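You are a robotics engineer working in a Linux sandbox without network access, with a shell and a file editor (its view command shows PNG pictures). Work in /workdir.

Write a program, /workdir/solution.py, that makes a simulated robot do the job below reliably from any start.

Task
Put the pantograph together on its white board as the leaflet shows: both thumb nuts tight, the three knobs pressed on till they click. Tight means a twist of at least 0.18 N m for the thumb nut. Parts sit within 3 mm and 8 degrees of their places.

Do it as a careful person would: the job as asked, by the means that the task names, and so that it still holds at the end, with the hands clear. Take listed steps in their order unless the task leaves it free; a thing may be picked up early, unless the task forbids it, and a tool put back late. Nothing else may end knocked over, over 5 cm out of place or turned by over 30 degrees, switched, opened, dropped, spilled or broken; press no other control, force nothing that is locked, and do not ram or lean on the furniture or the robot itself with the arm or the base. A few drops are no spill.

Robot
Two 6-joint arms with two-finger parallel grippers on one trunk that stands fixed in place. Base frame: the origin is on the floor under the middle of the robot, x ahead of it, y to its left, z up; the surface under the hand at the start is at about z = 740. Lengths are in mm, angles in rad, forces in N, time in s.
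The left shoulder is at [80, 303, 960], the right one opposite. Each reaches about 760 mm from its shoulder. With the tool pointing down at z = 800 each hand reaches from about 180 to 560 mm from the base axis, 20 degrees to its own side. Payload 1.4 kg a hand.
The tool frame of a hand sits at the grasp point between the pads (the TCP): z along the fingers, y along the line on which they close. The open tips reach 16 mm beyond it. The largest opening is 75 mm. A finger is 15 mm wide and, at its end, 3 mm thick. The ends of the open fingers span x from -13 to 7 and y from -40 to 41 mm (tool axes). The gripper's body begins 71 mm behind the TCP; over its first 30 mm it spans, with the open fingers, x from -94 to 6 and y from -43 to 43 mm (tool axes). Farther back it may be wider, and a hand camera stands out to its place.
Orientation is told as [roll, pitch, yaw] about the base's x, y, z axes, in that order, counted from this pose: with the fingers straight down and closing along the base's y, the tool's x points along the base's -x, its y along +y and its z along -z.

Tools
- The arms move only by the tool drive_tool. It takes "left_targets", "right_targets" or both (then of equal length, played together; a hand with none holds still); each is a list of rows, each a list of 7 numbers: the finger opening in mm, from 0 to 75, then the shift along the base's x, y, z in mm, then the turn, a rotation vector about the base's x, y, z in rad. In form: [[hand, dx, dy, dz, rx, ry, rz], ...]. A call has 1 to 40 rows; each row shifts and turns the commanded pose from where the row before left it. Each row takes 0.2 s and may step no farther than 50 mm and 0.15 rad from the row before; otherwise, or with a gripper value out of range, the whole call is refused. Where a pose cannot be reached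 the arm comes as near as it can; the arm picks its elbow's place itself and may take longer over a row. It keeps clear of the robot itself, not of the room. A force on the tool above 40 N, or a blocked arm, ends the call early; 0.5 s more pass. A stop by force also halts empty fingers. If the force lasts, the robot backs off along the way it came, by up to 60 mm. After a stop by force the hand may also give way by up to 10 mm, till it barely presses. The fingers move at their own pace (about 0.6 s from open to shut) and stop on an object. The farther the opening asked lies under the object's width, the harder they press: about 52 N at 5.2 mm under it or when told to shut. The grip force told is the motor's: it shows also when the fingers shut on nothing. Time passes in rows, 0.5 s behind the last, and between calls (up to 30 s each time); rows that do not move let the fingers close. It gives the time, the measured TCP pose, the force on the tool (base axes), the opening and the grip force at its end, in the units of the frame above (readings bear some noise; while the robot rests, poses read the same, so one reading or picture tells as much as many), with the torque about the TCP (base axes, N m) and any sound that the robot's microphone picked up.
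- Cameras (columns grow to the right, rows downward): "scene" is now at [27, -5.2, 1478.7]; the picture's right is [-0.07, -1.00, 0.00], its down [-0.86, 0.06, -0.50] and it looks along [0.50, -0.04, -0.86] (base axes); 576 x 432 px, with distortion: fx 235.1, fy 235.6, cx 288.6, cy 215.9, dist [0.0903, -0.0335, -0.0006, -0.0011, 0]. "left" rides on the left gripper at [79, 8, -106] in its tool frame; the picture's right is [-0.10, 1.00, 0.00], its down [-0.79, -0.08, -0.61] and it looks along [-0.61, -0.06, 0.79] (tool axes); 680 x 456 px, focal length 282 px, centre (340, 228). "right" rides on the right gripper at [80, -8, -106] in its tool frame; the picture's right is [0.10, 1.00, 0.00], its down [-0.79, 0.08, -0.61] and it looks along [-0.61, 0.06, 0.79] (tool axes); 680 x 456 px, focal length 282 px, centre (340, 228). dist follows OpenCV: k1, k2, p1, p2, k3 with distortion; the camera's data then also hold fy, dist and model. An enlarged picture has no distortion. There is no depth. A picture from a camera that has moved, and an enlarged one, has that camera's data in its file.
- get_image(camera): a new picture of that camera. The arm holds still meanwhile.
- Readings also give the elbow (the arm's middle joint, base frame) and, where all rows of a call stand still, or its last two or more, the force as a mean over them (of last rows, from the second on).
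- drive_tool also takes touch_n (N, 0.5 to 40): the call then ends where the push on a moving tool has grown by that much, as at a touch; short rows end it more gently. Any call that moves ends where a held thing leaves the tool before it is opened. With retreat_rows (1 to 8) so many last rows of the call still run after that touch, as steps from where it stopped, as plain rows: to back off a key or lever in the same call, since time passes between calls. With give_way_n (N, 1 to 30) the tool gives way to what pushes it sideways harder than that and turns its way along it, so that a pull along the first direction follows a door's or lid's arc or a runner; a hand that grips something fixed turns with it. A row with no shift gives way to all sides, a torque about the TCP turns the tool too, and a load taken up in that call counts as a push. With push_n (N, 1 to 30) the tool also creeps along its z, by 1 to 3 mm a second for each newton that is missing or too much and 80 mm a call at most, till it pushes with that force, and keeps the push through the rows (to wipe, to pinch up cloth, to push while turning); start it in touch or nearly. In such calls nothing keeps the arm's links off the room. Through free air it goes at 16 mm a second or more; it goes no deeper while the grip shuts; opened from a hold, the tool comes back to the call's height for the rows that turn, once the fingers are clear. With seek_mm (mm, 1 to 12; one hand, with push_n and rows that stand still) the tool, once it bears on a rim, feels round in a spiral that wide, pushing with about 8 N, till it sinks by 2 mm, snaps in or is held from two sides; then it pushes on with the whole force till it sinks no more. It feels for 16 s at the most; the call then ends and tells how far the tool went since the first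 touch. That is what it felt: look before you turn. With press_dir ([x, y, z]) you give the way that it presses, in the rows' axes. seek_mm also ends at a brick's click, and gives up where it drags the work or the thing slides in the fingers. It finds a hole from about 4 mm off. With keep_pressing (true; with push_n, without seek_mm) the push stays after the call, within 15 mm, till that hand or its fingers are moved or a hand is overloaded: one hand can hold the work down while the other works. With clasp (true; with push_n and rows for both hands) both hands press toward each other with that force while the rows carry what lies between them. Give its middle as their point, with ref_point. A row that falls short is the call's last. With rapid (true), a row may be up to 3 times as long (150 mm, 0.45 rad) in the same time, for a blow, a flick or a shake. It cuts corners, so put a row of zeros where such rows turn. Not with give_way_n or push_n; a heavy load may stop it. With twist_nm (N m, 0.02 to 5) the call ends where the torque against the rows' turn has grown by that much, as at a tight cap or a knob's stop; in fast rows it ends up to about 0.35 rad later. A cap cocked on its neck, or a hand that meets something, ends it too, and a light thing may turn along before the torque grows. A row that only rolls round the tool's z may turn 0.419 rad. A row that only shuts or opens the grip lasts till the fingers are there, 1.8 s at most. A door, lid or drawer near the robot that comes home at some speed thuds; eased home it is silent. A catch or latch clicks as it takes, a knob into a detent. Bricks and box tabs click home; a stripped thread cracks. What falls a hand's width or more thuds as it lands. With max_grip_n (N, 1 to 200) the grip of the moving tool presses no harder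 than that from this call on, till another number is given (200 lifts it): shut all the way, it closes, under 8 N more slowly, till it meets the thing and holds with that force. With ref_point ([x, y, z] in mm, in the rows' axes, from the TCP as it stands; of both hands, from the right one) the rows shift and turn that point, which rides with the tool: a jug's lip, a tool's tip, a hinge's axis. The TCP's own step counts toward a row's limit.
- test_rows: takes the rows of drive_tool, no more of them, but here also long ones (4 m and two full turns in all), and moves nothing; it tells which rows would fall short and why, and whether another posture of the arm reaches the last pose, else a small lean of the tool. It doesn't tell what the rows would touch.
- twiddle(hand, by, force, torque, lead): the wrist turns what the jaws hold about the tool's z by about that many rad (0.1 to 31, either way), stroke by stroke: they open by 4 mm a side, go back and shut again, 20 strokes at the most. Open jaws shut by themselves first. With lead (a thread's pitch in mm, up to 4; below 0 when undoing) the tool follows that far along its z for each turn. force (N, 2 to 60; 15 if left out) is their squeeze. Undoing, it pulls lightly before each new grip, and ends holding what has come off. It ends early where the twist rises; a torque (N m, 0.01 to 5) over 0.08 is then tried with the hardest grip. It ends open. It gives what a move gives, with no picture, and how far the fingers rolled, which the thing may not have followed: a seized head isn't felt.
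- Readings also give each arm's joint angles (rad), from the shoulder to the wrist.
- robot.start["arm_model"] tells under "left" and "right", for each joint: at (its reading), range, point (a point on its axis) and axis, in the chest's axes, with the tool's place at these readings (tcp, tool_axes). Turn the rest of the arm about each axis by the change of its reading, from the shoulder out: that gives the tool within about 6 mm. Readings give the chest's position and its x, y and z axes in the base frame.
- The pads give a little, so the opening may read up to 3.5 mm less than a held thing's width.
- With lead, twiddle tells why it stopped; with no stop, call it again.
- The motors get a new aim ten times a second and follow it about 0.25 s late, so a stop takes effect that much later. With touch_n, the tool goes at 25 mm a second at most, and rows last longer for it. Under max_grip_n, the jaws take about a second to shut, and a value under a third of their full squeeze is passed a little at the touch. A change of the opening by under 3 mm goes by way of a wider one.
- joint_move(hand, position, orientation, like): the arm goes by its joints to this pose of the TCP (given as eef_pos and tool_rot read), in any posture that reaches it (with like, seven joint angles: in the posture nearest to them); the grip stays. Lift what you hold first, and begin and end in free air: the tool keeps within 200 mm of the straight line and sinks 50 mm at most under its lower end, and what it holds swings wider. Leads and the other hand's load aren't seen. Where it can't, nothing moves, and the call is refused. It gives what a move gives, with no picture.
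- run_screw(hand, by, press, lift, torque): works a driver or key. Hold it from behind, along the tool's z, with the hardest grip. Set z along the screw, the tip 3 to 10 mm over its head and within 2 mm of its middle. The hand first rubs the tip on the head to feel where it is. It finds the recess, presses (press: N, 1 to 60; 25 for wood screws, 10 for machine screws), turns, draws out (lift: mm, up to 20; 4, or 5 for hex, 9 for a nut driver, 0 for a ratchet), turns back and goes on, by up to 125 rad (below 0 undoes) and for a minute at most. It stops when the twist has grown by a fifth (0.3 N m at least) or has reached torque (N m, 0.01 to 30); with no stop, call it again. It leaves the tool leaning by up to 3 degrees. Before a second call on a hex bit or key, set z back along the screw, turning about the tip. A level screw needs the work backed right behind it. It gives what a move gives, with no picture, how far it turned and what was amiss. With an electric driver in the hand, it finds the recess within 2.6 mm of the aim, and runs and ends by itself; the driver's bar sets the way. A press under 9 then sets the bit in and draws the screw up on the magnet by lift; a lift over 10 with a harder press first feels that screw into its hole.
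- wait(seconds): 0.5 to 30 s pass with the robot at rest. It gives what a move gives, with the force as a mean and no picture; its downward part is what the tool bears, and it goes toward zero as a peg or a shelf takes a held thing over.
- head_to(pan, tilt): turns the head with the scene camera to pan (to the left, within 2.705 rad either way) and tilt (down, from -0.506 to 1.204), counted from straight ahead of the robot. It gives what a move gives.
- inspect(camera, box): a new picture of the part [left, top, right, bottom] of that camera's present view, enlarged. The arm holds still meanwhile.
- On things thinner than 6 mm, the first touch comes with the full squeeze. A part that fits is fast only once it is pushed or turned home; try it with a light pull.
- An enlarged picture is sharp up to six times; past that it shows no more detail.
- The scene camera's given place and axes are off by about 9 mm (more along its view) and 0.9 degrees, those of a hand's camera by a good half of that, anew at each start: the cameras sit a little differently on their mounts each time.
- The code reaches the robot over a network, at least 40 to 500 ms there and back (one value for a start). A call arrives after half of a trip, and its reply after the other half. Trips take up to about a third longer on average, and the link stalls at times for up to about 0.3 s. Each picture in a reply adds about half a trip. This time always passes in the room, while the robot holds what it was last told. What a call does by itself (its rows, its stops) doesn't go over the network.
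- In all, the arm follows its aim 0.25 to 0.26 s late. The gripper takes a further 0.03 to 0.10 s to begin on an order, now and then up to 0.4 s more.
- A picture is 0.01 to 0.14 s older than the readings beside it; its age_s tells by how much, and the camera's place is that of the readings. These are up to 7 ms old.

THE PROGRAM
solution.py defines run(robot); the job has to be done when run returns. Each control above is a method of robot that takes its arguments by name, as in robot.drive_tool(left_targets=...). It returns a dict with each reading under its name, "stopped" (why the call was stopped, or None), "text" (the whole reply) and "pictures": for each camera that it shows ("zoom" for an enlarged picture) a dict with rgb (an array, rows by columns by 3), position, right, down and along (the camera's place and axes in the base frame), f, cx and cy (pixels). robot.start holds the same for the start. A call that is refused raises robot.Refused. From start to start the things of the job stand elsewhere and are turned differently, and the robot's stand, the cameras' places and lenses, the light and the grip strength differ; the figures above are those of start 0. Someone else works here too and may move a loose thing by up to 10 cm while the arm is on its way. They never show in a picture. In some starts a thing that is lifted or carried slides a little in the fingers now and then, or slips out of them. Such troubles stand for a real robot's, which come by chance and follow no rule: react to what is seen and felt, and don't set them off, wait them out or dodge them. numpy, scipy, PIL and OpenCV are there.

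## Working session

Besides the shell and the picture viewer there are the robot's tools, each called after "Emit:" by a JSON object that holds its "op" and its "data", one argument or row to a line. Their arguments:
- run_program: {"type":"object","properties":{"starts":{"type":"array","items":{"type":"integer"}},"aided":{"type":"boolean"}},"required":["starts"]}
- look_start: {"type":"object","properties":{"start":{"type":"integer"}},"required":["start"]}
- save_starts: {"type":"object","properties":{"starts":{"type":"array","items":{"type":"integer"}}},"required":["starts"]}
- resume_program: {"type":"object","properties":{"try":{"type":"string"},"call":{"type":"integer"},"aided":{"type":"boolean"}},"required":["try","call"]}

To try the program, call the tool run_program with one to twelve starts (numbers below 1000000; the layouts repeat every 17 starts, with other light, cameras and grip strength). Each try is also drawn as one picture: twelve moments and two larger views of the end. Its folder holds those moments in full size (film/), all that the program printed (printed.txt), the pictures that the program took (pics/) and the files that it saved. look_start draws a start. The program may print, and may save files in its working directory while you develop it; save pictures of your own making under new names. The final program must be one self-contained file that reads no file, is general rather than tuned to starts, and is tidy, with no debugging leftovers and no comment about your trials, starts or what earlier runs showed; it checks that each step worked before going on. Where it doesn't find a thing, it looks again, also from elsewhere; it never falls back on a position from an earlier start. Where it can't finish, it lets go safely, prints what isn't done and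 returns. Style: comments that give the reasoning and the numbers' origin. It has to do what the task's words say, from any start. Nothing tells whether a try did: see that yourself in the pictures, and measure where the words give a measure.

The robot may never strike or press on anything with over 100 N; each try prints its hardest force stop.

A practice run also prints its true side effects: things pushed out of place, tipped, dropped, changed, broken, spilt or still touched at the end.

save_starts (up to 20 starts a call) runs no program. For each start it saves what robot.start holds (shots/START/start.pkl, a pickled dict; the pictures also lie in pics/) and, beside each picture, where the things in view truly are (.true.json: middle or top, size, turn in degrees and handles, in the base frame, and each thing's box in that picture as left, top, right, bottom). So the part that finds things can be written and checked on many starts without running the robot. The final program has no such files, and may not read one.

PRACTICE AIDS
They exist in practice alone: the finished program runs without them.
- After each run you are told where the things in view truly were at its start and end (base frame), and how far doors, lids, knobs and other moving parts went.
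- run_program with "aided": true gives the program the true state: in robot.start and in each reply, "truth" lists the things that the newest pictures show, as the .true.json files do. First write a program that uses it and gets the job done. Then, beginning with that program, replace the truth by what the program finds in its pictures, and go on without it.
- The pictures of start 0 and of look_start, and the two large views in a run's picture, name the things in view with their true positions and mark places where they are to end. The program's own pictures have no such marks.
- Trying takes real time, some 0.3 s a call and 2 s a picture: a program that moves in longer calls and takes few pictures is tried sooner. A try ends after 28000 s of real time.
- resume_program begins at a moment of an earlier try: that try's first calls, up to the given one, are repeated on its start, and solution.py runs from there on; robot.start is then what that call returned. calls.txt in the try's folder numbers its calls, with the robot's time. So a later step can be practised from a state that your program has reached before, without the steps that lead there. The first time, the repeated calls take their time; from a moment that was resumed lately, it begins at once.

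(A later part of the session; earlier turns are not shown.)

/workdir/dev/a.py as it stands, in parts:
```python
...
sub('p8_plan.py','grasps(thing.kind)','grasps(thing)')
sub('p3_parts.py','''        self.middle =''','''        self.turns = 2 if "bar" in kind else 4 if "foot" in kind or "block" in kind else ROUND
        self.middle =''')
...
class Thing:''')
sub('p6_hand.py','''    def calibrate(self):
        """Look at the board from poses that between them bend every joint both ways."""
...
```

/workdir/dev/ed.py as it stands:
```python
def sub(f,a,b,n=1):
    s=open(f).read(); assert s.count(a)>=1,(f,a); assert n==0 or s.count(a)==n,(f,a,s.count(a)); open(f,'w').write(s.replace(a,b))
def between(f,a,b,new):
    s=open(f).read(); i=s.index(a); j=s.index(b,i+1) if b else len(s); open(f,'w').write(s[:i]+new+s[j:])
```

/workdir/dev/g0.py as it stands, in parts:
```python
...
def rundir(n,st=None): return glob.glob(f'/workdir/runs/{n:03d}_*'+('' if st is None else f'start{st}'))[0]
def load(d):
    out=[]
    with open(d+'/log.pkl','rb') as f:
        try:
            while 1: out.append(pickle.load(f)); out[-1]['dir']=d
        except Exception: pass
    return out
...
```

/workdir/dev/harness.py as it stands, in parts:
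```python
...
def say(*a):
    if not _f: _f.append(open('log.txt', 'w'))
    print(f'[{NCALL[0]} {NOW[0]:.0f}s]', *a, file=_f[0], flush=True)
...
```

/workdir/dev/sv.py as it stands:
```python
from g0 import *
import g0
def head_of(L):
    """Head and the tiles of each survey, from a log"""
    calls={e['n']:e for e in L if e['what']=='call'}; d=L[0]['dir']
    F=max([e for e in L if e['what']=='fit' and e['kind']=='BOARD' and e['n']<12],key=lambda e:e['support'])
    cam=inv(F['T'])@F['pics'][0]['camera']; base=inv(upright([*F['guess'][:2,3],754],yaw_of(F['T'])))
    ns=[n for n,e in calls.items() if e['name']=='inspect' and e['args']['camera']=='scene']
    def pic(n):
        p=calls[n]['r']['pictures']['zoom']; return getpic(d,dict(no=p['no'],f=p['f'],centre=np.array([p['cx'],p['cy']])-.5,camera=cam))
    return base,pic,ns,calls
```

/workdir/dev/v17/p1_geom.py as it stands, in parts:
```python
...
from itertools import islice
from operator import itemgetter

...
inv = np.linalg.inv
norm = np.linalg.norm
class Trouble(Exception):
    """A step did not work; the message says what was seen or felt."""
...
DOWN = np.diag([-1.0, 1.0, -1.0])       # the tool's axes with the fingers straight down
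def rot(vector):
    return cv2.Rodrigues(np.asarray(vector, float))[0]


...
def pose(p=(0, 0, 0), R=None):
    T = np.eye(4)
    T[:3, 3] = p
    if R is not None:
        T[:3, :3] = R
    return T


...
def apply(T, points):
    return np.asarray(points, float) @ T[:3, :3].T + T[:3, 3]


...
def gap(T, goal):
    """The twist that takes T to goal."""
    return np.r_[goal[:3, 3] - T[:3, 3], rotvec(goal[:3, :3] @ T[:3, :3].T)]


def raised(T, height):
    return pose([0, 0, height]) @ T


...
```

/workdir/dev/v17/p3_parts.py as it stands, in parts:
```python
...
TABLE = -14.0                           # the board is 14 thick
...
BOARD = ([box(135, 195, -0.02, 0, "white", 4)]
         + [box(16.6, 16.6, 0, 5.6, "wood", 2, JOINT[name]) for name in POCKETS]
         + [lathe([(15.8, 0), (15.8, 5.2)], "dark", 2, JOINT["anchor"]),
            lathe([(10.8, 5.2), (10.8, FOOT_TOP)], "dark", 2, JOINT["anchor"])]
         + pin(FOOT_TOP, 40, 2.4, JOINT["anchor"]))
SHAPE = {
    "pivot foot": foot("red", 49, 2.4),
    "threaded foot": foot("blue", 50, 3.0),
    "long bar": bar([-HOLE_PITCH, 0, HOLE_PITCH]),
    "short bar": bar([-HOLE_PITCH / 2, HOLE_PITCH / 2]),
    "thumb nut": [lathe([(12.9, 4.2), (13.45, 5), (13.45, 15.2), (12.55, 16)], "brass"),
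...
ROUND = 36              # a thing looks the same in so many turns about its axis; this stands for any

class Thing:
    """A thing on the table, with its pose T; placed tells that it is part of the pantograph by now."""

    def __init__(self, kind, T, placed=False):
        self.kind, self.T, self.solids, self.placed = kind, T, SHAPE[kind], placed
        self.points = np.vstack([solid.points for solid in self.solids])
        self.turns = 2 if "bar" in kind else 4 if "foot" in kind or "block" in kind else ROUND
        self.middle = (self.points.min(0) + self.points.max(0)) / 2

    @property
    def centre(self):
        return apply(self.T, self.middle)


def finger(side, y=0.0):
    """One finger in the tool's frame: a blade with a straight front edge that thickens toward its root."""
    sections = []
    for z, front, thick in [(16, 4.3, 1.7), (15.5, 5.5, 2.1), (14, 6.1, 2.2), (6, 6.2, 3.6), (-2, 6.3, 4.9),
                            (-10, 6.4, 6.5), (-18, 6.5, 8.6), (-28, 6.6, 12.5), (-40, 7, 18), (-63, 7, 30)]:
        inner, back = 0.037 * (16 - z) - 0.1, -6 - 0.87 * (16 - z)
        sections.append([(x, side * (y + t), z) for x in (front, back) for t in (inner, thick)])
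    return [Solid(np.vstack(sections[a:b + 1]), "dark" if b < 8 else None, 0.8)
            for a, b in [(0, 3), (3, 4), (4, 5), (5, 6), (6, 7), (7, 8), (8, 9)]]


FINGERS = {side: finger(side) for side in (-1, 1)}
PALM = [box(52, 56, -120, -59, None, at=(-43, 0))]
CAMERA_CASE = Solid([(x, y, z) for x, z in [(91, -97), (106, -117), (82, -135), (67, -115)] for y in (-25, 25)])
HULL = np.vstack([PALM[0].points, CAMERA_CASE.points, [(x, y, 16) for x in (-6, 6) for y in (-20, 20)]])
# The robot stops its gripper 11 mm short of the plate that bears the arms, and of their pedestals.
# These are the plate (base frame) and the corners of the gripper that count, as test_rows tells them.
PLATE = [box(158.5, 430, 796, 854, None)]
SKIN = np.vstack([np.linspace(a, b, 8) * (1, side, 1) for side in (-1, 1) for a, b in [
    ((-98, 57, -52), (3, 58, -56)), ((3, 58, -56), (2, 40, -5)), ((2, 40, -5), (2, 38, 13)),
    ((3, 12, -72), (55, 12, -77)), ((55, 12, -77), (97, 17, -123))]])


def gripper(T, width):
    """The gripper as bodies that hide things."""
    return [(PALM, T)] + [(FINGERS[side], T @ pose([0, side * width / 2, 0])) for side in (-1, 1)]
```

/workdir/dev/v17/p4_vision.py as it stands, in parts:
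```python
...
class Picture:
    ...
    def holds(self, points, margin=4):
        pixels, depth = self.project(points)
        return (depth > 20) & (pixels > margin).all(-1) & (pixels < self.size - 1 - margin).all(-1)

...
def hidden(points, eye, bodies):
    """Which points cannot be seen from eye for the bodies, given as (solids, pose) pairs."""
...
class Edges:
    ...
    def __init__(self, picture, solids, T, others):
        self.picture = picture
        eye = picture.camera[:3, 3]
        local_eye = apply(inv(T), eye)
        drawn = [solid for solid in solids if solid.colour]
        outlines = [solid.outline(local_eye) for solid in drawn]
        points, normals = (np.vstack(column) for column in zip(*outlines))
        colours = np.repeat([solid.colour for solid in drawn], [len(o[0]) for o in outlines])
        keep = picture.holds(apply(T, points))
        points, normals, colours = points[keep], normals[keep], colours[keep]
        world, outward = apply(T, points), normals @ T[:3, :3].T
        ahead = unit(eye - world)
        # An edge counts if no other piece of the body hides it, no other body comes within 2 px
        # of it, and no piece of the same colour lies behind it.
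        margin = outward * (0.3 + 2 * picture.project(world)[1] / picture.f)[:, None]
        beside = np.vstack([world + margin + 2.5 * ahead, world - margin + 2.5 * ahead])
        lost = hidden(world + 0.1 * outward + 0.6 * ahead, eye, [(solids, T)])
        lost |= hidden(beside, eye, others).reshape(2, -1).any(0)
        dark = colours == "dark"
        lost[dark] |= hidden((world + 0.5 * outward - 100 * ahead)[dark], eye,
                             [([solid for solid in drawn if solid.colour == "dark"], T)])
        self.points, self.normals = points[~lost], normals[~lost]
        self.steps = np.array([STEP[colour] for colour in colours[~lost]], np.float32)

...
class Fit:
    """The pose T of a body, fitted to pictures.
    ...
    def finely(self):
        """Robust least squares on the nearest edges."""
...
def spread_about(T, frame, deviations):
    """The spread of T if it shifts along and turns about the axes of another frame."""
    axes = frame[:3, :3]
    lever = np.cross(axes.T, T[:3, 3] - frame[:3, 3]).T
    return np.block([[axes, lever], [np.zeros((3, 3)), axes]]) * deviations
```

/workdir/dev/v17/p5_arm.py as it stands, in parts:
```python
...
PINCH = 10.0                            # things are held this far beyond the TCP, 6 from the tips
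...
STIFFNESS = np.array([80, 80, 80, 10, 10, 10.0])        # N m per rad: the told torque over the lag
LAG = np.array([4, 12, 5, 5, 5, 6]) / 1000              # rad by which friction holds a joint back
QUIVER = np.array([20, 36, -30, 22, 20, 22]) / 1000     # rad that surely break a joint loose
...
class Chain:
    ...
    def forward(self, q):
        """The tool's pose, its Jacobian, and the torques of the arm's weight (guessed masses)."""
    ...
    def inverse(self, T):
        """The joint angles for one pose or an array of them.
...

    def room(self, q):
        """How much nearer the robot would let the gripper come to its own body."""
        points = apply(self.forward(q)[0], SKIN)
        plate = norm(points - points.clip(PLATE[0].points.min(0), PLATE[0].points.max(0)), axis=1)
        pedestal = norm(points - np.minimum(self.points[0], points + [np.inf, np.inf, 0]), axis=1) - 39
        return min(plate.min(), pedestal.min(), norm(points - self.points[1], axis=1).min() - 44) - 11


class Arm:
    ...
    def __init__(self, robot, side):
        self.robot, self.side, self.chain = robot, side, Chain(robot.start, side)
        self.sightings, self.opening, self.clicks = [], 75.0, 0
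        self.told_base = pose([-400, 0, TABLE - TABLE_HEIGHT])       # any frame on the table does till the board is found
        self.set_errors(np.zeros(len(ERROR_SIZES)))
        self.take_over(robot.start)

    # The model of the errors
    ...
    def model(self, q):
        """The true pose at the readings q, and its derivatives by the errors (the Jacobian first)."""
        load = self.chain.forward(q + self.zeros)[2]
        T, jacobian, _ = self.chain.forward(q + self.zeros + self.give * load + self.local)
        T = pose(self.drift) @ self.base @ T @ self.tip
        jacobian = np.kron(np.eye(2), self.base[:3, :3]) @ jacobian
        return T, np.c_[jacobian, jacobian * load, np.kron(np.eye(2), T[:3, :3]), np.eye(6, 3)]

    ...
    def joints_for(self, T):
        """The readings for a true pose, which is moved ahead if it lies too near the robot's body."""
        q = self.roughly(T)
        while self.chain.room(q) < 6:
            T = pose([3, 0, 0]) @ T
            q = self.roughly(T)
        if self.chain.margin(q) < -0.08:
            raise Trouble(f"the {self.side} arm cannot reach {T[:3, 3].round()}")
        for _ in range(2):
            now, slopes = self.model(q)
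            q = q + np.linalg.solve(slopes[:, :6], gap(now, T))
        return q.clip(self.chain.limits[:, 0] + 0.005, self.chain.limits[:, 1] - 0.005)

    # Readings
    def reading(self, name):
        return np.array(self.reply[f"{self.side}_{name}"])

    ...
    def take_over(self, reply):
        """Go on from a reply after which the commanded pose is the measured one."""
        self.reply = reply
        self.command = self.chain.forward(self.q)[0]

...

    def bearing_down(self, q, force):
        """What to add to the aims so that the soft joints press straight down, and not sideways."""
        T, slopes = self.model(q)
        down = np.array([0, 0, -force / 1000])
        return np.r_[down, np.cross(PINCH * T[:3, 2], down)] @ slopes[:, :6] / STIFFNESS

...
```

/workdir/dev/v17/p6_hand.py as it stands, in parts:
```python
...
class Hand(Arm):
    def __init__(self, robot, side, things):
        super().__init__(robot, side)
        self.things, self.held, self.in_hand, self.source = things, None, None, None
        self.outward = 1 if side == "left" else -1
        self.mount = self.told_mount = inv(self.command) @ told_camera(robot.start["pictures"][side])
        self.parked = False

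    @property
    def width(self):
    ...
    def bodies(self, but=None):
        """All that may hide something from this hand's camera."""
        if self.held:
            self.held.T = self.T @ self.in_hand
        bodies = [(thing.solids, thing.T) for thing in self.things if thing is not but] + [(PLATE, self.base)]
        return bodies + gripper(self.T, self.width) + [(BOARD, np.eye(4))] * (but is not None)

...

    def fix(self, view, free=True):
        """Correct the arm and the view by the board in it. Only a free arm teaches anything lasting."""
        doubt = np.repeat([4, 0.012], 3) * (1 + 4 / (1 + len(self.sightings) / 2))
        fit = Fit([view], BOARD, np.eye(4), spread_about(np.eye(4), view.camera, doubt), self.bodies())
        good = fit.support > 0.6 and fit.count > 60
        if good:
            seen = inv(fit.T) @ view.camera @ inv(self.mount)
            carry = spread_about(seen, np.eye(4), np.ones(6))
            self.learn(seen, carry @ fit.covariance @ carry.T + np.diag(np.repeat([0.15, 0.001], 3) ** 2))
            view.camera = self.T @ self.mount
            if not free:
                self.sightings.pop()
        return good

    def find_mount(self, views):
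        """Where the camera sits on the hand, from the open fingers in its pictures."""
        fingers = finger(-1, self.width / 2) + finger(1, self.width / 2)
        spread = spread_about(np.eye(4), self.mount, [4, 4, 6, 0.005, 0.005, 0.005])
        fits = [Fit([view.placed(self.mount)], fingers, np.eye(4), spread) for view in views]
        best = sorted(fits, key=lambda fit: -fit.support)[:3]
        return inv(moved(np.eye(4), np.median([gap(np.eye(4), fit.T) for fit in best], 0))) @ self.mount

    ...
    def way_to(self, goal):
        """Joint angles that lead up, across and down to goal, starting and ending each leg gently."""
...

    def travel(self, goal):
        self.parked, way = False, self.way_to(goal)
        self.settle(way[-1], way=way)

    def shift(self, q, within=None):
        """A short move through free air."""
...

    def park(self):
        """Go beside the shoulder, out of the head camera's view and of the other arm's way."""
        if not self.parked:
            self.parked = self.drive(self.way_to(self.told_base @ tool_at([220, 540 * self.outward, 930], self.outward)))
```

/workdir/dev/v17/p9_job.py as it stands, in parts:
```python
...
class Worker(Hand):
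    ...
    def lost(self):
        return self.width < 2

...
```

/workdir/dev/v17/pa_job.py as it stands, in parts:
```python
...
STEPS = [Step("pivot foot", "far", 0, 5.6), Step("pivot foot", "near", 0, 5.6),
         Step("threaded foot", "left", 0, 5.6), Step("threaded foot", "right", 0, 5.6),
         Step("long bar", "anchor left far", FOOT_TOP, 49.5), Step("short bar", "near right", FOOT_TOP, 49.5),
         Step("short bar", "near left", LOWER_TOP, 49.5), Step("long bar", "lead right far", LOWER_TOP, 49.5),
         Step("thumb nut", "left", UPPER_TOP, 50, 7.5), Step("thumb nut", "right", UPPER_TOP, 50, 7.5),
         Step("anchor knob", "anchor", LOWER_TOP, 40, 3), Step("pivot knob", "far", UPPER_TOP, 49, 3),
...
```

```bash
cd /workdir/dev; cat > t.py <<'E'
from ed import *
f='p5_arm.py'
between(f,'LAG = np.array','QUIVER','''LAG = np.array([4, 4, 5, 5, 5, 6]) / 1000               # rad by which friction holds a joint back,
DRAG = np.array([0, 1.3, 0.5, 0, 0, 0]) / 1000          # and more for each N m that it bears
''')
sub(f,'''        self.sightings, self.opening, self.clicks = [], 75.0, 0
''','''        self.sightings, self.opening, self.clicks = [], 75.0, 0
        self.held, self.in_hand = None, None                         # a thing, and its pose in the tool's frame
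''')
sub(f,'''        return q.clip(self.chain.limits[:, 0] + 0.005, self.chain.limits[:, 1] - 0.005)
''','''        return self.chain.clip(q)
''')
sub(f,'''    def room(self, q):''','''    def clip(self, q):
        return q.clip(self.limits[:, 0] + 0.005, self.limits[:, 1] - 0.005)

    def room(self, q):''')
between(f,'''    @property
    def q(self)''',None,'''    @property
    def T(self):
        return self.model(self.q)[0]

    @property
    def width(self):
        return float(self.reading("width"))

    def read(self, reply):
        """Take in a reply. The joint angles are worked out from the pose, which is read more finely."""
        self.reply = reply
        R = Rotation.from_euler("xyz", self.reading("tool_rot")).as_matrix() @ DOWN
        self.q = self.chain.inverse(pose(self.reading("eef_pos"), R))
        self.clicks += any(sound in str(reply.get("heard")) for sound in ("click", "snap"))

    # Long moves

    def send(self, steps, **options):
        rows = [[float(self.opening), *map(float, step)] for step in steps]
        self.read(self.robot.drive_tool(**{f"{self.side}_targets": rows}, **options))

    def drive(self, aims, **options):
        """Send the joints through these aims, one a row. Returns whether nothing stopped them."""
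        commands, steps = [self.chain.forward(q)[0] for q in [self.aim, *aims]], []
        for step in map(gap, commands, commands[1:]):
            pieces = int(max(norm(step[:3]) / 49, norm(step[3:]) / 0.148)) + 1      # a row's limits
            steps += [step / pieces] * pieces
        for first in range(0, len(steps), 40):
            self.send(steps[first:first + 40], **options)
            stopped = self.reply["stopped"] or "out of reach" in self.reply["text"]
            if stopped:
                break
        self.aim = self.q if stopped else aims[-1]
        if self.held and (self.width < 2 or "left the tool" in str(stopped)):
            kind, self.held = self.held.kind, None
            raise Trouble(f"the {kind} has slipped out of the fingers")
        return not stopped

    def settle(self, way):
        """Follow the way through free air and come to rest at its end.

        Friction stops the joints millimetres short. A quiver that dies away leaves each near the
        middle of its dead band, and what then remains is taken to be an offset of the command.
        """
        q = way[-1]
        for _ in range(4):
            if not self.drive([*way, *(self.chain.clip(q + QUIVER * (-1) ** k * (1 - k / 13)) for k in range(14))]):
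                raise Trouble(self.reply["stopped"] or f"the {self.side} arm came too near the robot's body")
            way, miss = [], gap(self.T, self.model(q)[0])
            self.trim()
            if norm(miss[:3] * [1, 1, 0.5]) < 3:
                break

    def trim(self):
        """Put most of what the joints miss of their aim down to an offset of the command."""
        self.aim = self.aim + 0.6 * (self.q - self.aim)

    def shift(self, q):
        """A short move through free air."""
        rows = int(norm(gap(self.T, self.model(q)[0]) * [1, 1, 1, 200, 200, 200]) / 15) + 2
        self.settle(np.linspace(self.aim, q, rows)[1:])

    @property
    def lag(self):
        return LAG + DRAG * abs(self.chain.forward(self.q)[2])

    def rise(self, height):
        """Go straight up. The aims lead by the joints' lags, or friction would bend the way."""
        aims = np.array([self.joints_for(raised(self.T, z)) for z in np.linspace(0, height, int(height / 5) + 2)])
        self.drive(self.chain.clip(aims + self.lag * np.tanh((aims[-1] - aims[0]) / height / 0.001)))

    def relax(self):
        """Stop pressing on whatever the hand touches."""
        self.drive(np.linspace(self.aim, self.q, 4)[1:])

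    def grip(self, opening):
        """Move the fingers; a row of nothing else lasts till they are there."""
        self.opening = opening
        self.send(np.zeros((2, 6)))

    def bearing_down(self, q, force):
        """What to add to the aims so that the soft joints press straight down, and not sideways."""
        T, slopes = self.model(q)
        down = np.array([0, 0, -force / 1000])
        return np.r_[down, np.cross(PINCH * T[:3, 2], down)] @ slopes[:, :6] / STIFFNESS

    # Fine moves. The elbow and the first joint move in jerks of some millimetres, so they are left
    # to stick. The shoulder goes up and down, and the wrist, with its short lever, does the aiming.

    @property
    def focus(self):
        """The point that is aimed, in the tool's frame: the bottom of what it holds."""
        return self.in_hand[:3, 3] if self.held else np.array([0, 0, PINCH])

    def off(self, goal):
        return apply(self.T, self.focus) - apply(goal, self.focus)

    def hover(self, q, goal, height=0.0):
        """The joint angles near q from which the shoulder alone swings the hand down by height to goal."""
        q, fine = q.copy(), [1, 3, 4, 5]
        for _ in range(2):
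            T, slopes = self.model(q)
            rates = slopes[:3, fine] + np.cross(slopes[3:, fine].T, T[:3, :3] @ self.focus).T
            miss = np.r_[apply(goal, self.focus) - apply(T, self.focus), gap(T, goal)[5]]
            q[fine] += np.linalg.solve(np.vstack([rates, slopes[5, fine]]), miss)
        q[1] += height / rates[2, 0]
        return self.chain.clip(q)

    def nudge(self, q):
        """One step to q. A joint that is on its way keeps its lag, so one that sticks is pulled ever harder."""
        way = np.sign(q - self.q) * (abs(q - self.q) > 0.0015)
        ahead = way * np.clip(way * (self.aim - self.q), 0.8 * self.lag, self.lag + 0.012)
        aim = self.chain.clip(np.where(way, q + ahead, self.aim))
        return self.drive(np.linspace(self.aim, aim, int(abs(q - self.q).max() / 0.008) + 2)[1:])

    def align(self, goal):
        """Aim the wrist so that the shoulder's swing leads to goal; returns by how many rad it was off."""
        misses = []
        for _ in range(4):
            need = (self.hover(self.q, goal) - self.q) * [0, 0, 0, 1, 1, 1]
            misses.append(abs(need).max())
            if misses[-1] < 0.0025:                         # half a millimetre
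                break
            self.nudge(self.q + need)
        say('  align',np.array(misses)*1e3)
        return misses[0]

    def steer(self, goal, height, stride=3.5, through=None):
        """Go down or up to that height over goal, or till something is touched; returns the height reached.

        Down to the height through, if given, the wrist stays aimed at that point of the way.
        """
        now = self.off(goal)[2]
        down = np.sign(now - height)
        while down * (now - height) > 0.7:
            left = abs(now - height)
            then = now - down * np.clip(left - 4, np.clip(left, 1.5, 3), stride)
            mark = through if through is not None and now > through - 1 else then
            free = self.nudge(self.hover(self.q, raised(goal, mark), then - mark))
            before, now = now, self.off(goal)[2]
            say('    st',self.off(goal),(self.aim-self.q)*1e3,round(self.lag[1]*1e3))
            # A shoulder that lags 0.01 rad more than friction explains presses with 2 or 3 N.
            if not free or (down * (before - now) < 0.7 and down * (self.aim - self.q)[1] > self.lag[1] + 0.01):
                break
        return now


''')
sub(f,"        self.take_over(robot.start)\n","        self.read(robot.start)\n        self.aim = self.q\n")

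f='p6_hand.py'
sub(f,"self.things, self.held, self.in_hand, self.source = things, None, None, None","self.things, self.parked = things, False")
sub(f,"inv(self.command) @","inv(self.chain.forward(self.q)[0]) @")
between(f,"        self.parked = False\n\n    @property","    def bearing","\n")
sub(f,"< 1.8:","< 1.5:")
sub(f,'''    def fix(self, view, free=True):
        """Correct the arm and the view by the board in it. Only a free arm teaches anything lasting."""''','''    def fix(self, view):
        """Correct the arm and the view by the board in it."""''')
sub(f,'''        good = fit.support > 0.6 and fit.count > 60
        if good:''','''        if fit.support > 0.6 and fit.count > 60:''')
sub(f,'''            if not free:
                self.sightings.pop()
        return good
''','')
between(f,"    def travel(self, goal)","    def park",'''    def travel(self, goal):
        self.parked = False
        self.settle(self.way_to(goal))

''')
sub(f,'''                  + "XX"''' if 0 else "return bodies + gripper(self.T, self.width) + [(BOARD, np.eye(4))] * (but is not None)","return bodies + gripper(self.T, self.width) + [(BOARD, np.eye(4))] * (but is not BOARD)")
sub(f,"doubt), self.bodies())","doubt), self.bodies(BOARD))")

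f='p4_vision.py'
between(f,'        dark = colours == "dark"','        self.points, self.normals','''        for colour in set(colours) - {"any", "hole"}:
            alike = [([solid for solid in body if solid.colour == colour], at) for body, at in [(solids, T), *others]]
            lost[colours == colour] |= hidden((world + 0.5 * outward - 100 * ahead)[colours == colour], eye, alike)
''')
sub(f,"and no piece of the same colour lies behind it.","and nothing of the same colour lies behind it.")
s=open(f).read().rstrip()+'''


def best_of(fits):
    return max(fits, key=attrgetter("support"))


def spread_of(thing, T, shift, angle):
    """The spread of a thing at T that may have shifted, and turned about its middle."""
    middle = T @ pose(thing.middle)
    return spread_about(T, middle, [shift, shift, shift, angle, angle, angle * (thing.turns != ROUND)])


def attitudes(thing):
    """The ways up in which a fallen thing may lie, at most 0.8 rad apart. A bar falls flat."""
    if "bar" in thing.kind:
        return [thing.T[:3, :3] @ rot([0, pitch, 0]) for pitch in (0, -0.12, 0.12, -0.25, 0.25)]
    rings = [(0, 1, 3), (0.8, 6, 2), (np.pi / 2, 12, 1), (2.35, 6, 1), (np.pi, 1, 1)]
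    return [rot([0, 0, 2 * np.pi * i / yaws]) @ rot([0, tilt, 0]) @ rot([0, 0, np.pi / 2 * j / spins])
            for tilt, yaws, spins in rings for i in range(yaws) for j in range(spins if thing.turns == 4 else 1)]


def fit_fallen(pictures, thing, depth, others):
    """Fit a thing that lies any way up, within about depth along the line on which it was spotted."""
    def fit(T, shift, angle):
        angle = min(angle, 2.5 * shift / thing.points[:, 0].max())
        spread = np.c_[spread_of(thing, T, shift, angle), np.r_[thing.spotted * depth * shift / 4, 0, 0, 0]]
        return Fit(pictures, thing.solids, T, spread, others)

    fits = [fit(pose(thing.centre - R @ thing.middle, R), 4, 0.22) for R in attitudes(thing)]
    return best_of(fit(rough.T, 1.2, 0.08) for rough in sorted(fits, key=attrgetter("support"))[-5:])


'''
open(f,'w').write(s)
sub('p1_geom.py',"import itemgetter","import attrgetter, itemgetter")
sub('p6_hand.py',"sorted(fits, key=lambda fit: -fit.support)[:3]",'sorted(fits, key=attrgetter("support"))[-3:]')

between('p3_parts.py','class Thing:','def finger','''class Thing:
    """A thing with its pose T. spotted is the line of sight to one that has fallen or moved, till it is seen from near."""

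    def __init__(self, kind, T, spotted=None):
        self.kind, self.T, self.solids, self.spotted = kind, T, SHAPE[kind], spotted
        self.points = np.vstack([solid.points for solid in self.solids])
        self.turns = 2 if "bar" in kind else 4 if "foot" in kind or "block" in kind else ROUND
        bulk = self.solids[0].points if "foot" in kind else self.points
        self.middle = (bulk.min(0) + bulk.max(0)) / 2
        self.size = norm(self.points - self.middle, axis=1).max()

    @property
    def centre(self):
        return apply(self.T, self.middle)

    def resting(self, T, z):
        """T, raised or lowered till the thing touches the height z."""
        return raised(T, z - apply(T, self.points)[:, 2].min())


def ground_at(p):
    return 0.0 if (abs(p[:2]) < (135, 195)).all() else TABLE


''')
E
python3 t.py
cat > t.py <<'E'
from sv import *
g0.say=lambda *a:None
for st in (5,6,10,12,16,7):
    L=load(rundir(17,st)); base,pic,ns,calls=head_of(L); P=[pic(ns[-3])]
    th=[Thing(s.kind,s.T) for s in STEPS]; o=[]
    for t in th:
        F=Fit(P,t.solids,t.T,[2,2,.5,.01,.01,.01],[(BOARD,np.eye(4))]+[(x.solids,x.T) for x in th if x is not t]); o.append(f'{F.support:.2f}/{F.count}/{norm(gap(t.T,F.T)[:3]):.1f}')
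    print(st,*o)
E
python3 t.py
```

```text
5 0.00/0/0.0 0.96/23/2.0 0.00/0/0.0 0.00/0/0.0 0.95/219/0.2 0.88/118/0.4 0.89/108/2.7 0.95/227/0.2 0.78/232/0.2 0.75/232/0.2 0.82/139/0.5 0.73/116/0.4 0.75/110/0.3 0.58/65/1.3 0.96/213/1.4
6 0.00/0/0.0 0.90/20/0.2 0.00/0/0.0 0.00/0/0.0 0.94/217/0.3 0.85/117/0.5 0.93/108/2.5 0.93/229/0.7 0.81/232/0.2 0.74/232/0.1 0.83/138/0.4 0.88/116/0.1 0.73/107/0.2 0.67/54/1.0 0.97/208/1.0
10 0.00/0/0.0 0.91/23/1.9 0.00/0/0.0 0.00/0/0.0 0.95/213/0.7 0.88/119/0.3 0.90/106/1.6 0.95/224/0.5 0.79/232/0.2 0.74/232/0.2 0.79/140/0.3 0.79/117/0.5 0.72/106/0.5 0.63/63/1.1 0.94/214/1.4
12 0.00/0/0.0 0.92/24/2.3 0.00/0/0.0 0.00/0/0.0 0.93/210/0.1 0.89/118/0.7 0.83/112/3.0 0.92/227/0.6 0.82/232/0.3 0.81/232/0.0 0.87/134/0.3 0.84/115/0.3 0.81/97/0.5 0.55/40/0.2 0.92/212/0.8
16 0.00/0/0.0 0.74/23/2.0 0.00/0/0.0 0.00/0/0.0 0.94/218/0.1 0.88/117/0.5 0.84/108/4.1 0.95/222/1.0 0.83/232/0.1 0.84/232/0.3 0.81/140/0.3 0.76/121/0.5 0.69/112/0.1 0.76/62/0.5 0.94/216/2.2
7 0.00/0/0.0 0.29/21/1.1 0.00/0/0.0 0.00/0/0.0 0.92/217/0.6 0.91/122/1.2 0.87/109/2.8 0.94/218/0.9 0.80/232/0.3 0.78/232/0.2 0.93/139/0.2 0.74/120/0.1 0.83/113/0.6 0.44/55/5.2 0.33/230/7.5
```

```bash
cd /workdir/dev; ls -la; wc -l p*.py ck.py harness.py; cat mk.sh; cat p1*.py p2*.py
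```

```text
total 9972
drwxr-xr-x 3 agent agent    4096 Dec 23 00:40 .
drwxr-xr-x 7 agent agent    4096 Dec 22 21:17 ..
-rw-r--r-- 1 agent agent    1709 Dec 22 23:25 a.py
-rw-r--r-- 1 agent agent    4360 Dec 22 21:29 b0.py
-rw-r--r-- 1 agent agent    1426 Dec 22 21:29 b1.py
-rw-r--r-- 1 agent agent    1826 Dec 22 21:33 b2.py
-rw-r--r-- 1 agent agent     365 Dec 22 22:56 body.py
-rw-r--r-- 1 agent agent    1865 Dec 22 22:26 cal.py
-rw-r--r-- 1 agent agent    2154 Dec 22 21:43 cams6.pkl
-rw-r--r-- 1 agent agent    1463 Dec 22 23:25 ck.py
-rw-r--r-- 1 agent agent     866 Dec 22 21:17 e1.py
-rw-r--r-- 1 agent agent    1575 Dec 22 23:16 e10.py
-rw-r--r-- 1 agent agent    1641 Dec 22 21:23 e2.py
-rw-r--r-- 1 agent agent    2262 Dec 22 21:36 e3.py
-rw-r--r-- 1 agent agent    1588 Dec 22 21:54 e4.py
-rw-r--r-- 1 agent agent    1145 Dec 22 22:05 e5.py
-rw-r--r-- 1 agent agent    1507 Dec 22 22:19 e6.py
-rw-r--r-- 1 agent agent    2585 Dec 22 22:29 e7.py
-rw-r--r-- 1 agent agent     850 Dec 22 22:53 e8.py
-rw-r--r-- 1 agent agent    1729 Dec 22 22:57 e9.py
-rw-r--r-- 1 agent agent     281 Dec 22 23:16 ed.py
-rw-r--r-- 1 agent agent 4934173 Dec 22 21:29 fix5.pkl
-rw-r--r-- 1 agent agent 5036504 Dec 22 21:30 fix5b.pkl
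-rw-r--r-- 1 agent agent    3304 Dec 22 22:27 g0.py
-rw-r--r-- 1 agent agent    2642 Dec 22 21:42 g1.py
-rw-r--r-- 1 agent agent    3124 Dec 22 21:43 g2.py
-rw-r--r-- 1 agent agent    2233 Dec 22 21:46 g3.py
-rw-r--r-- 1 agent agent    2684 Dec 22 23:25 harness.py
-rw-r--r-- 1 agent agent    2853 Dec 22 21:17 lib0.py
-rwxr-xr-x 1 agent agent     204 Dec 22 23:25 mk.sh
-rw-r--r-- 1 agent agent    2775 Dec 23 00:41 p1_geom.py
-rw-r--r-- 1 agent agent    4074 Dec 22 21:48 p2_solid.py
-rw-r--r-- 1 agent agent    5658 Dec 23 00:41 p3_parts.py
-rw-r--r-- 1 agent agent   11769 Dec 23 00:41 p4_vision.py
-rw-r--r-- 1 agent agent   15868 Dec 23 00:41 p5_arm.py
-rw-r--r-- 1 agent agent    7751 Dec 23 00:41 p6_hand.py
-rw-r--r-- 1 agent agent    8848 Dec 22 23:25 p7_scene.py
-rw-r--r-- 1 agent agent    6729 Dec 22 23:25 p8_plan.py
-rw-r--r-- 1 agent agent   11909 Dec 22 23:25 p9_job.py
-rw-r--r-- 1 agent agent    6886 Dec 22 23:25 pa_job.py
-rw-r--r-- 1 agent agent    2079 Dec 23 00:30 rp.py
-rw-r--r-- 1 agent agent     653 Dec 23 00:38 sv.py
-rw-r--r-- 1 agent agent     405 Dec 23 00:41 t.py
-rw-r--r-- 1 agent agent     939 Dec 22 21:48 t1.py
-rw-r--r-- 1 agent agent     572 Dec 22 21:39 u.py
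drwxr-xr-x 2 agent agent    4096 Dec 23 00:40 v17
  105 p1_geom.py
   80 p2_solid.py
  110 p3_parts.py
  224 p4_vision.py
  309 p5_arm.py
  147 p6_hand.py
  153 p7_scene.py
  110 p8_plan.py
  225 p9_job.py
  150 pa_job.py
   25 ck.py
   48 harness.py
 1686 total
#!/bin/bash
# usage: mk.sh ["python lines"]
cd /workdir/dev; (cat p[1-9a-f]_*.py ck.py; echo "$1"; cat harness.py) > ../solution.py; python3 -c "import ast;ast.parse(open('../solution.py').read())"; date
"""Put the pantograph together on its white board, in the order of the leaflet.

The arms are soft and their readings are degrees off, while the parts fit to a millimetre. So all
is done by sight: the outlines of known shapes (board, fingers, parts) are fitted to the pictures.
The board serves as the target on which each arm is calibrated, and as the frame of all places:
origin in the middle of its top, x away from the robot, y to the left, z up. Lengths are in mm.
"""
import copy
from itertools import islice
from operator import attrgetter, itemgetter

import cv2
import numpy as np
from scipy.spatial import ConvexHull
from scipy.spatial.transform import Rotation

cv2.setNumThreads(1)
inv = np.linalg.inv
norm = np.linalg.norm


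class Trouble(Exception):
    """A step did not work; the message says what was seen or felt."""


# ---------------------------------------------------------------------------------------------
# Poses (4 x 4 matrices)
# ---------------------------------------------------------------------------------------------

DOWN = np.diag([-1.0, 1.0, -1.0])       # the tool's axes with the fingers straight down


def rot(vector):
    return cv2.Rodrigues(np.asarray(vector, float))[0]


def rotvec(R):
    return Rotation.from_matrix(R).as_rotvec()


def from_axes(*axes):
    """The rotation nearest to three rounded axes."""
    return Rotation.from_matrix(np.transpose(axes)).as_matrix()


def pose(p=(0, 0, 0), R=None):
    T = np.eye(4)
    T[:3, 3] = p
    if R is not None:
        T[:3, :3] = R
    return T


def upright(p, yaw=0.0):
    return pose(p, rot([0, 0, yaw]))


def apply(T, points):
    return np.asarray(points, float) @ T[:3, :3].T + T[:3, 3]


def moved(T, twist):
    """T shifted by twist[:3] and turned about its own origin by twist[3:], in the world's axes."""
    return pose(T[:3, 3] + twist[:3], rot(twist[3:]) @ T[:3, :3])


def gap(T, goal):
    """The twist that takes T to goal."""
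    return np.r_[goal[:3, 3] - T[:3, 3], rotvec(goal[:3, :3] @ T[:3, :3].T)]


def raised(T, height):
    return pose([0, 0, height]) @ T


def yaw_of(T):
    return np.arctan2(T[1, 0], T[0, 0])


def tilt_of(T):
    return np.arccos(np.clip(T[2, 2], -1, 1))


def wrap(angle, period=2 * np.pi):
    return (angle + period / 2) % period - period / 2


def dot(a, b):
    return (a * b).sum(-1)


def turn(axis, angle, v):
    """The vectors v turned about a unit axis (Rodrigues)."""
    c, s = np.cos(angle)[..., None], np.sin(angle)[..., None]
    return v * c + np.cross(axis, v) * s + axis * dot(axis, v)[..., None] * (1 - c)


def angle_about(axis, a, b):
    return np.arctan2(dot(axis, np.cross(a, b)), dot(a, b) - dot(axis, a) * dot(axis, b))


def unit(v):
    return v / (norm(v, axis=-1, keepdims=True) + 1e-12)


# ---------------------------------------------------------------------------------------------
# Shapes
# ---------------------------------------------------------------------------------------------

# How a material differs from all that may lie behind it, as weights on the step of log R, G, B
# across its outline. A step of logarithms is blind to exposure and colour cast. Steel mirrors its
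# surroundings, so any step counts for it.
STEP = {
    "white": (0.5, 0, 0.5), "wood": (0.3, 0, -1), "dark": (-0.3, -0.4, -0.3), "hole": (-0.6, -0.4, 0),
    "red": (1, -1, 0), "blue": (-1, 0, 1), "orange": (1, -0.5, -0.5), "brass": (0.4, 0.6, -1), "any": (0, 0, 0),
}


class Solid:
    """A convex piece of a body. Without a colour it only hides other things."""

    def __init__(self, points, colour=None, spacing=1.2):
        self.points = np.asarray(points, float)
        self.colour, self.spacing = colour, spacing
        self.centre = self.points.mean(0)
        self.radius = norm(self.points - self.centre, axis=1).max()
        hull = ConvexHull(self.points)
        self.hides = hull.volume > 0.02 * hull.area         # a mere marking hides nothing
        self.faces = hull.equations
        self.planes = np.unique(self.faces.round(3), axis=0)
        face, corner = np.nonzero(hull.neighbors > np.arange(len(self.faces))[:, None])
        self.between = np.c_[face, hull.neighbors[face, corner]]
        self.ends = [self.points[hull.simplices[face, (corner + k) % 3]] for k in (1, 2)]

    def outline(self, eye):
        """Points of the outline seen from eye, and the outward normals of the cone of sight."""
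        facing = (self.faces[:, :3] @ eye + self.faces[:, 3] > 0)[self.between]
        rim = facing[:, 0] != facing[:, 1]
        a, b = self.ends[0][rim], self.ends[1][rim]
        if not len(a):
            return a, a
        across = unit(np.cross(self.centre - eye, [0.31, 0.53, 0.79]))
        middle = (a + b) / 2 - self.centre
        order = np.argsort(np.arctan2(middle @ across, middle @ unit(np.cross(across, self.centre - eye))))
        a, b = a[order], b[order]
        length = norm(b - a, axis=1)
        end = np.cumsum(length)
        s = np.arange(self.spacing / 2, end[-1], self.spacing)
        i = np.searchsorted(end, s)
        points = b[i] + (a[i] - b[i]) * ((end[i] - s) / length[i])[:, None]
        normals = unit(np.cross(points - eye, b[i] - a[i]))
        return points, normals * np.sign(((points - self.centre) * normals).sum(1))[:, None]

    def covers(self, points, eye):
        """Which of the points lie in or behind this solid."""
        ray = eye - points
        along = np.clip(((self.centre - points) * ray).sum(1) / (ray * ray).sum(1), 0, 1)
        near = norm(points + along[:, None] * ray - self.centre, axis=1) < self.radius
        if near.any():
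            height = points[near] @ self.planes[:, :3].T + self.planes[:, 3]
            rise = ray[near] @ self.planes[:, :3].T + 1e-9
            t = -height / rise
            near[near] = np.where(rise < 0, t, 0).max(1) < np.where(rise > 0, t, 1).min(1)
        return near


def lathe(profile, colour, spacing=1.2, at=(0, 0)):
    """A turned solid from its (radius, height) pairs."""
    a = np.linspace(0, 2 * np.pi, 36, endpoint=False)
    ring = np.c_[np.cos(a), np.sin(a)] * 1.0025             # the polygon's mean radius is then 1
    return Solid(np.vstack([np.c_[ring * r + at, np.full(36, z)] for r, z in profile]), colour, spacing)


def disc(radius, z, colour, spacing=1.2, at=(0, 0)):
    """A round marking on top of a solid: its upper rim, or the mouth of a hole."""
    return lathe([(radius, z), (radius, z + 0.02)], colour, spacing, at)


def box(half_x, half_y, z0, z1, colour, spacing=1.2, at=(0, 0), bevel=0.0):
    half = np.array([half_x, half_y, (z1 - z0) / 2])
    signs = np.array([(x, y, z) for x in (-1, 1) for y in (-1, 1) for z in (-1, 1)])
    points = np.vstack([signs * (half - bevel * (1 - axis)) for axis in np.eye(3)])
    return Solid(np.unique(points, axis=0) + [*at, (z0 + z1) / 2], colour, spacing)
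```

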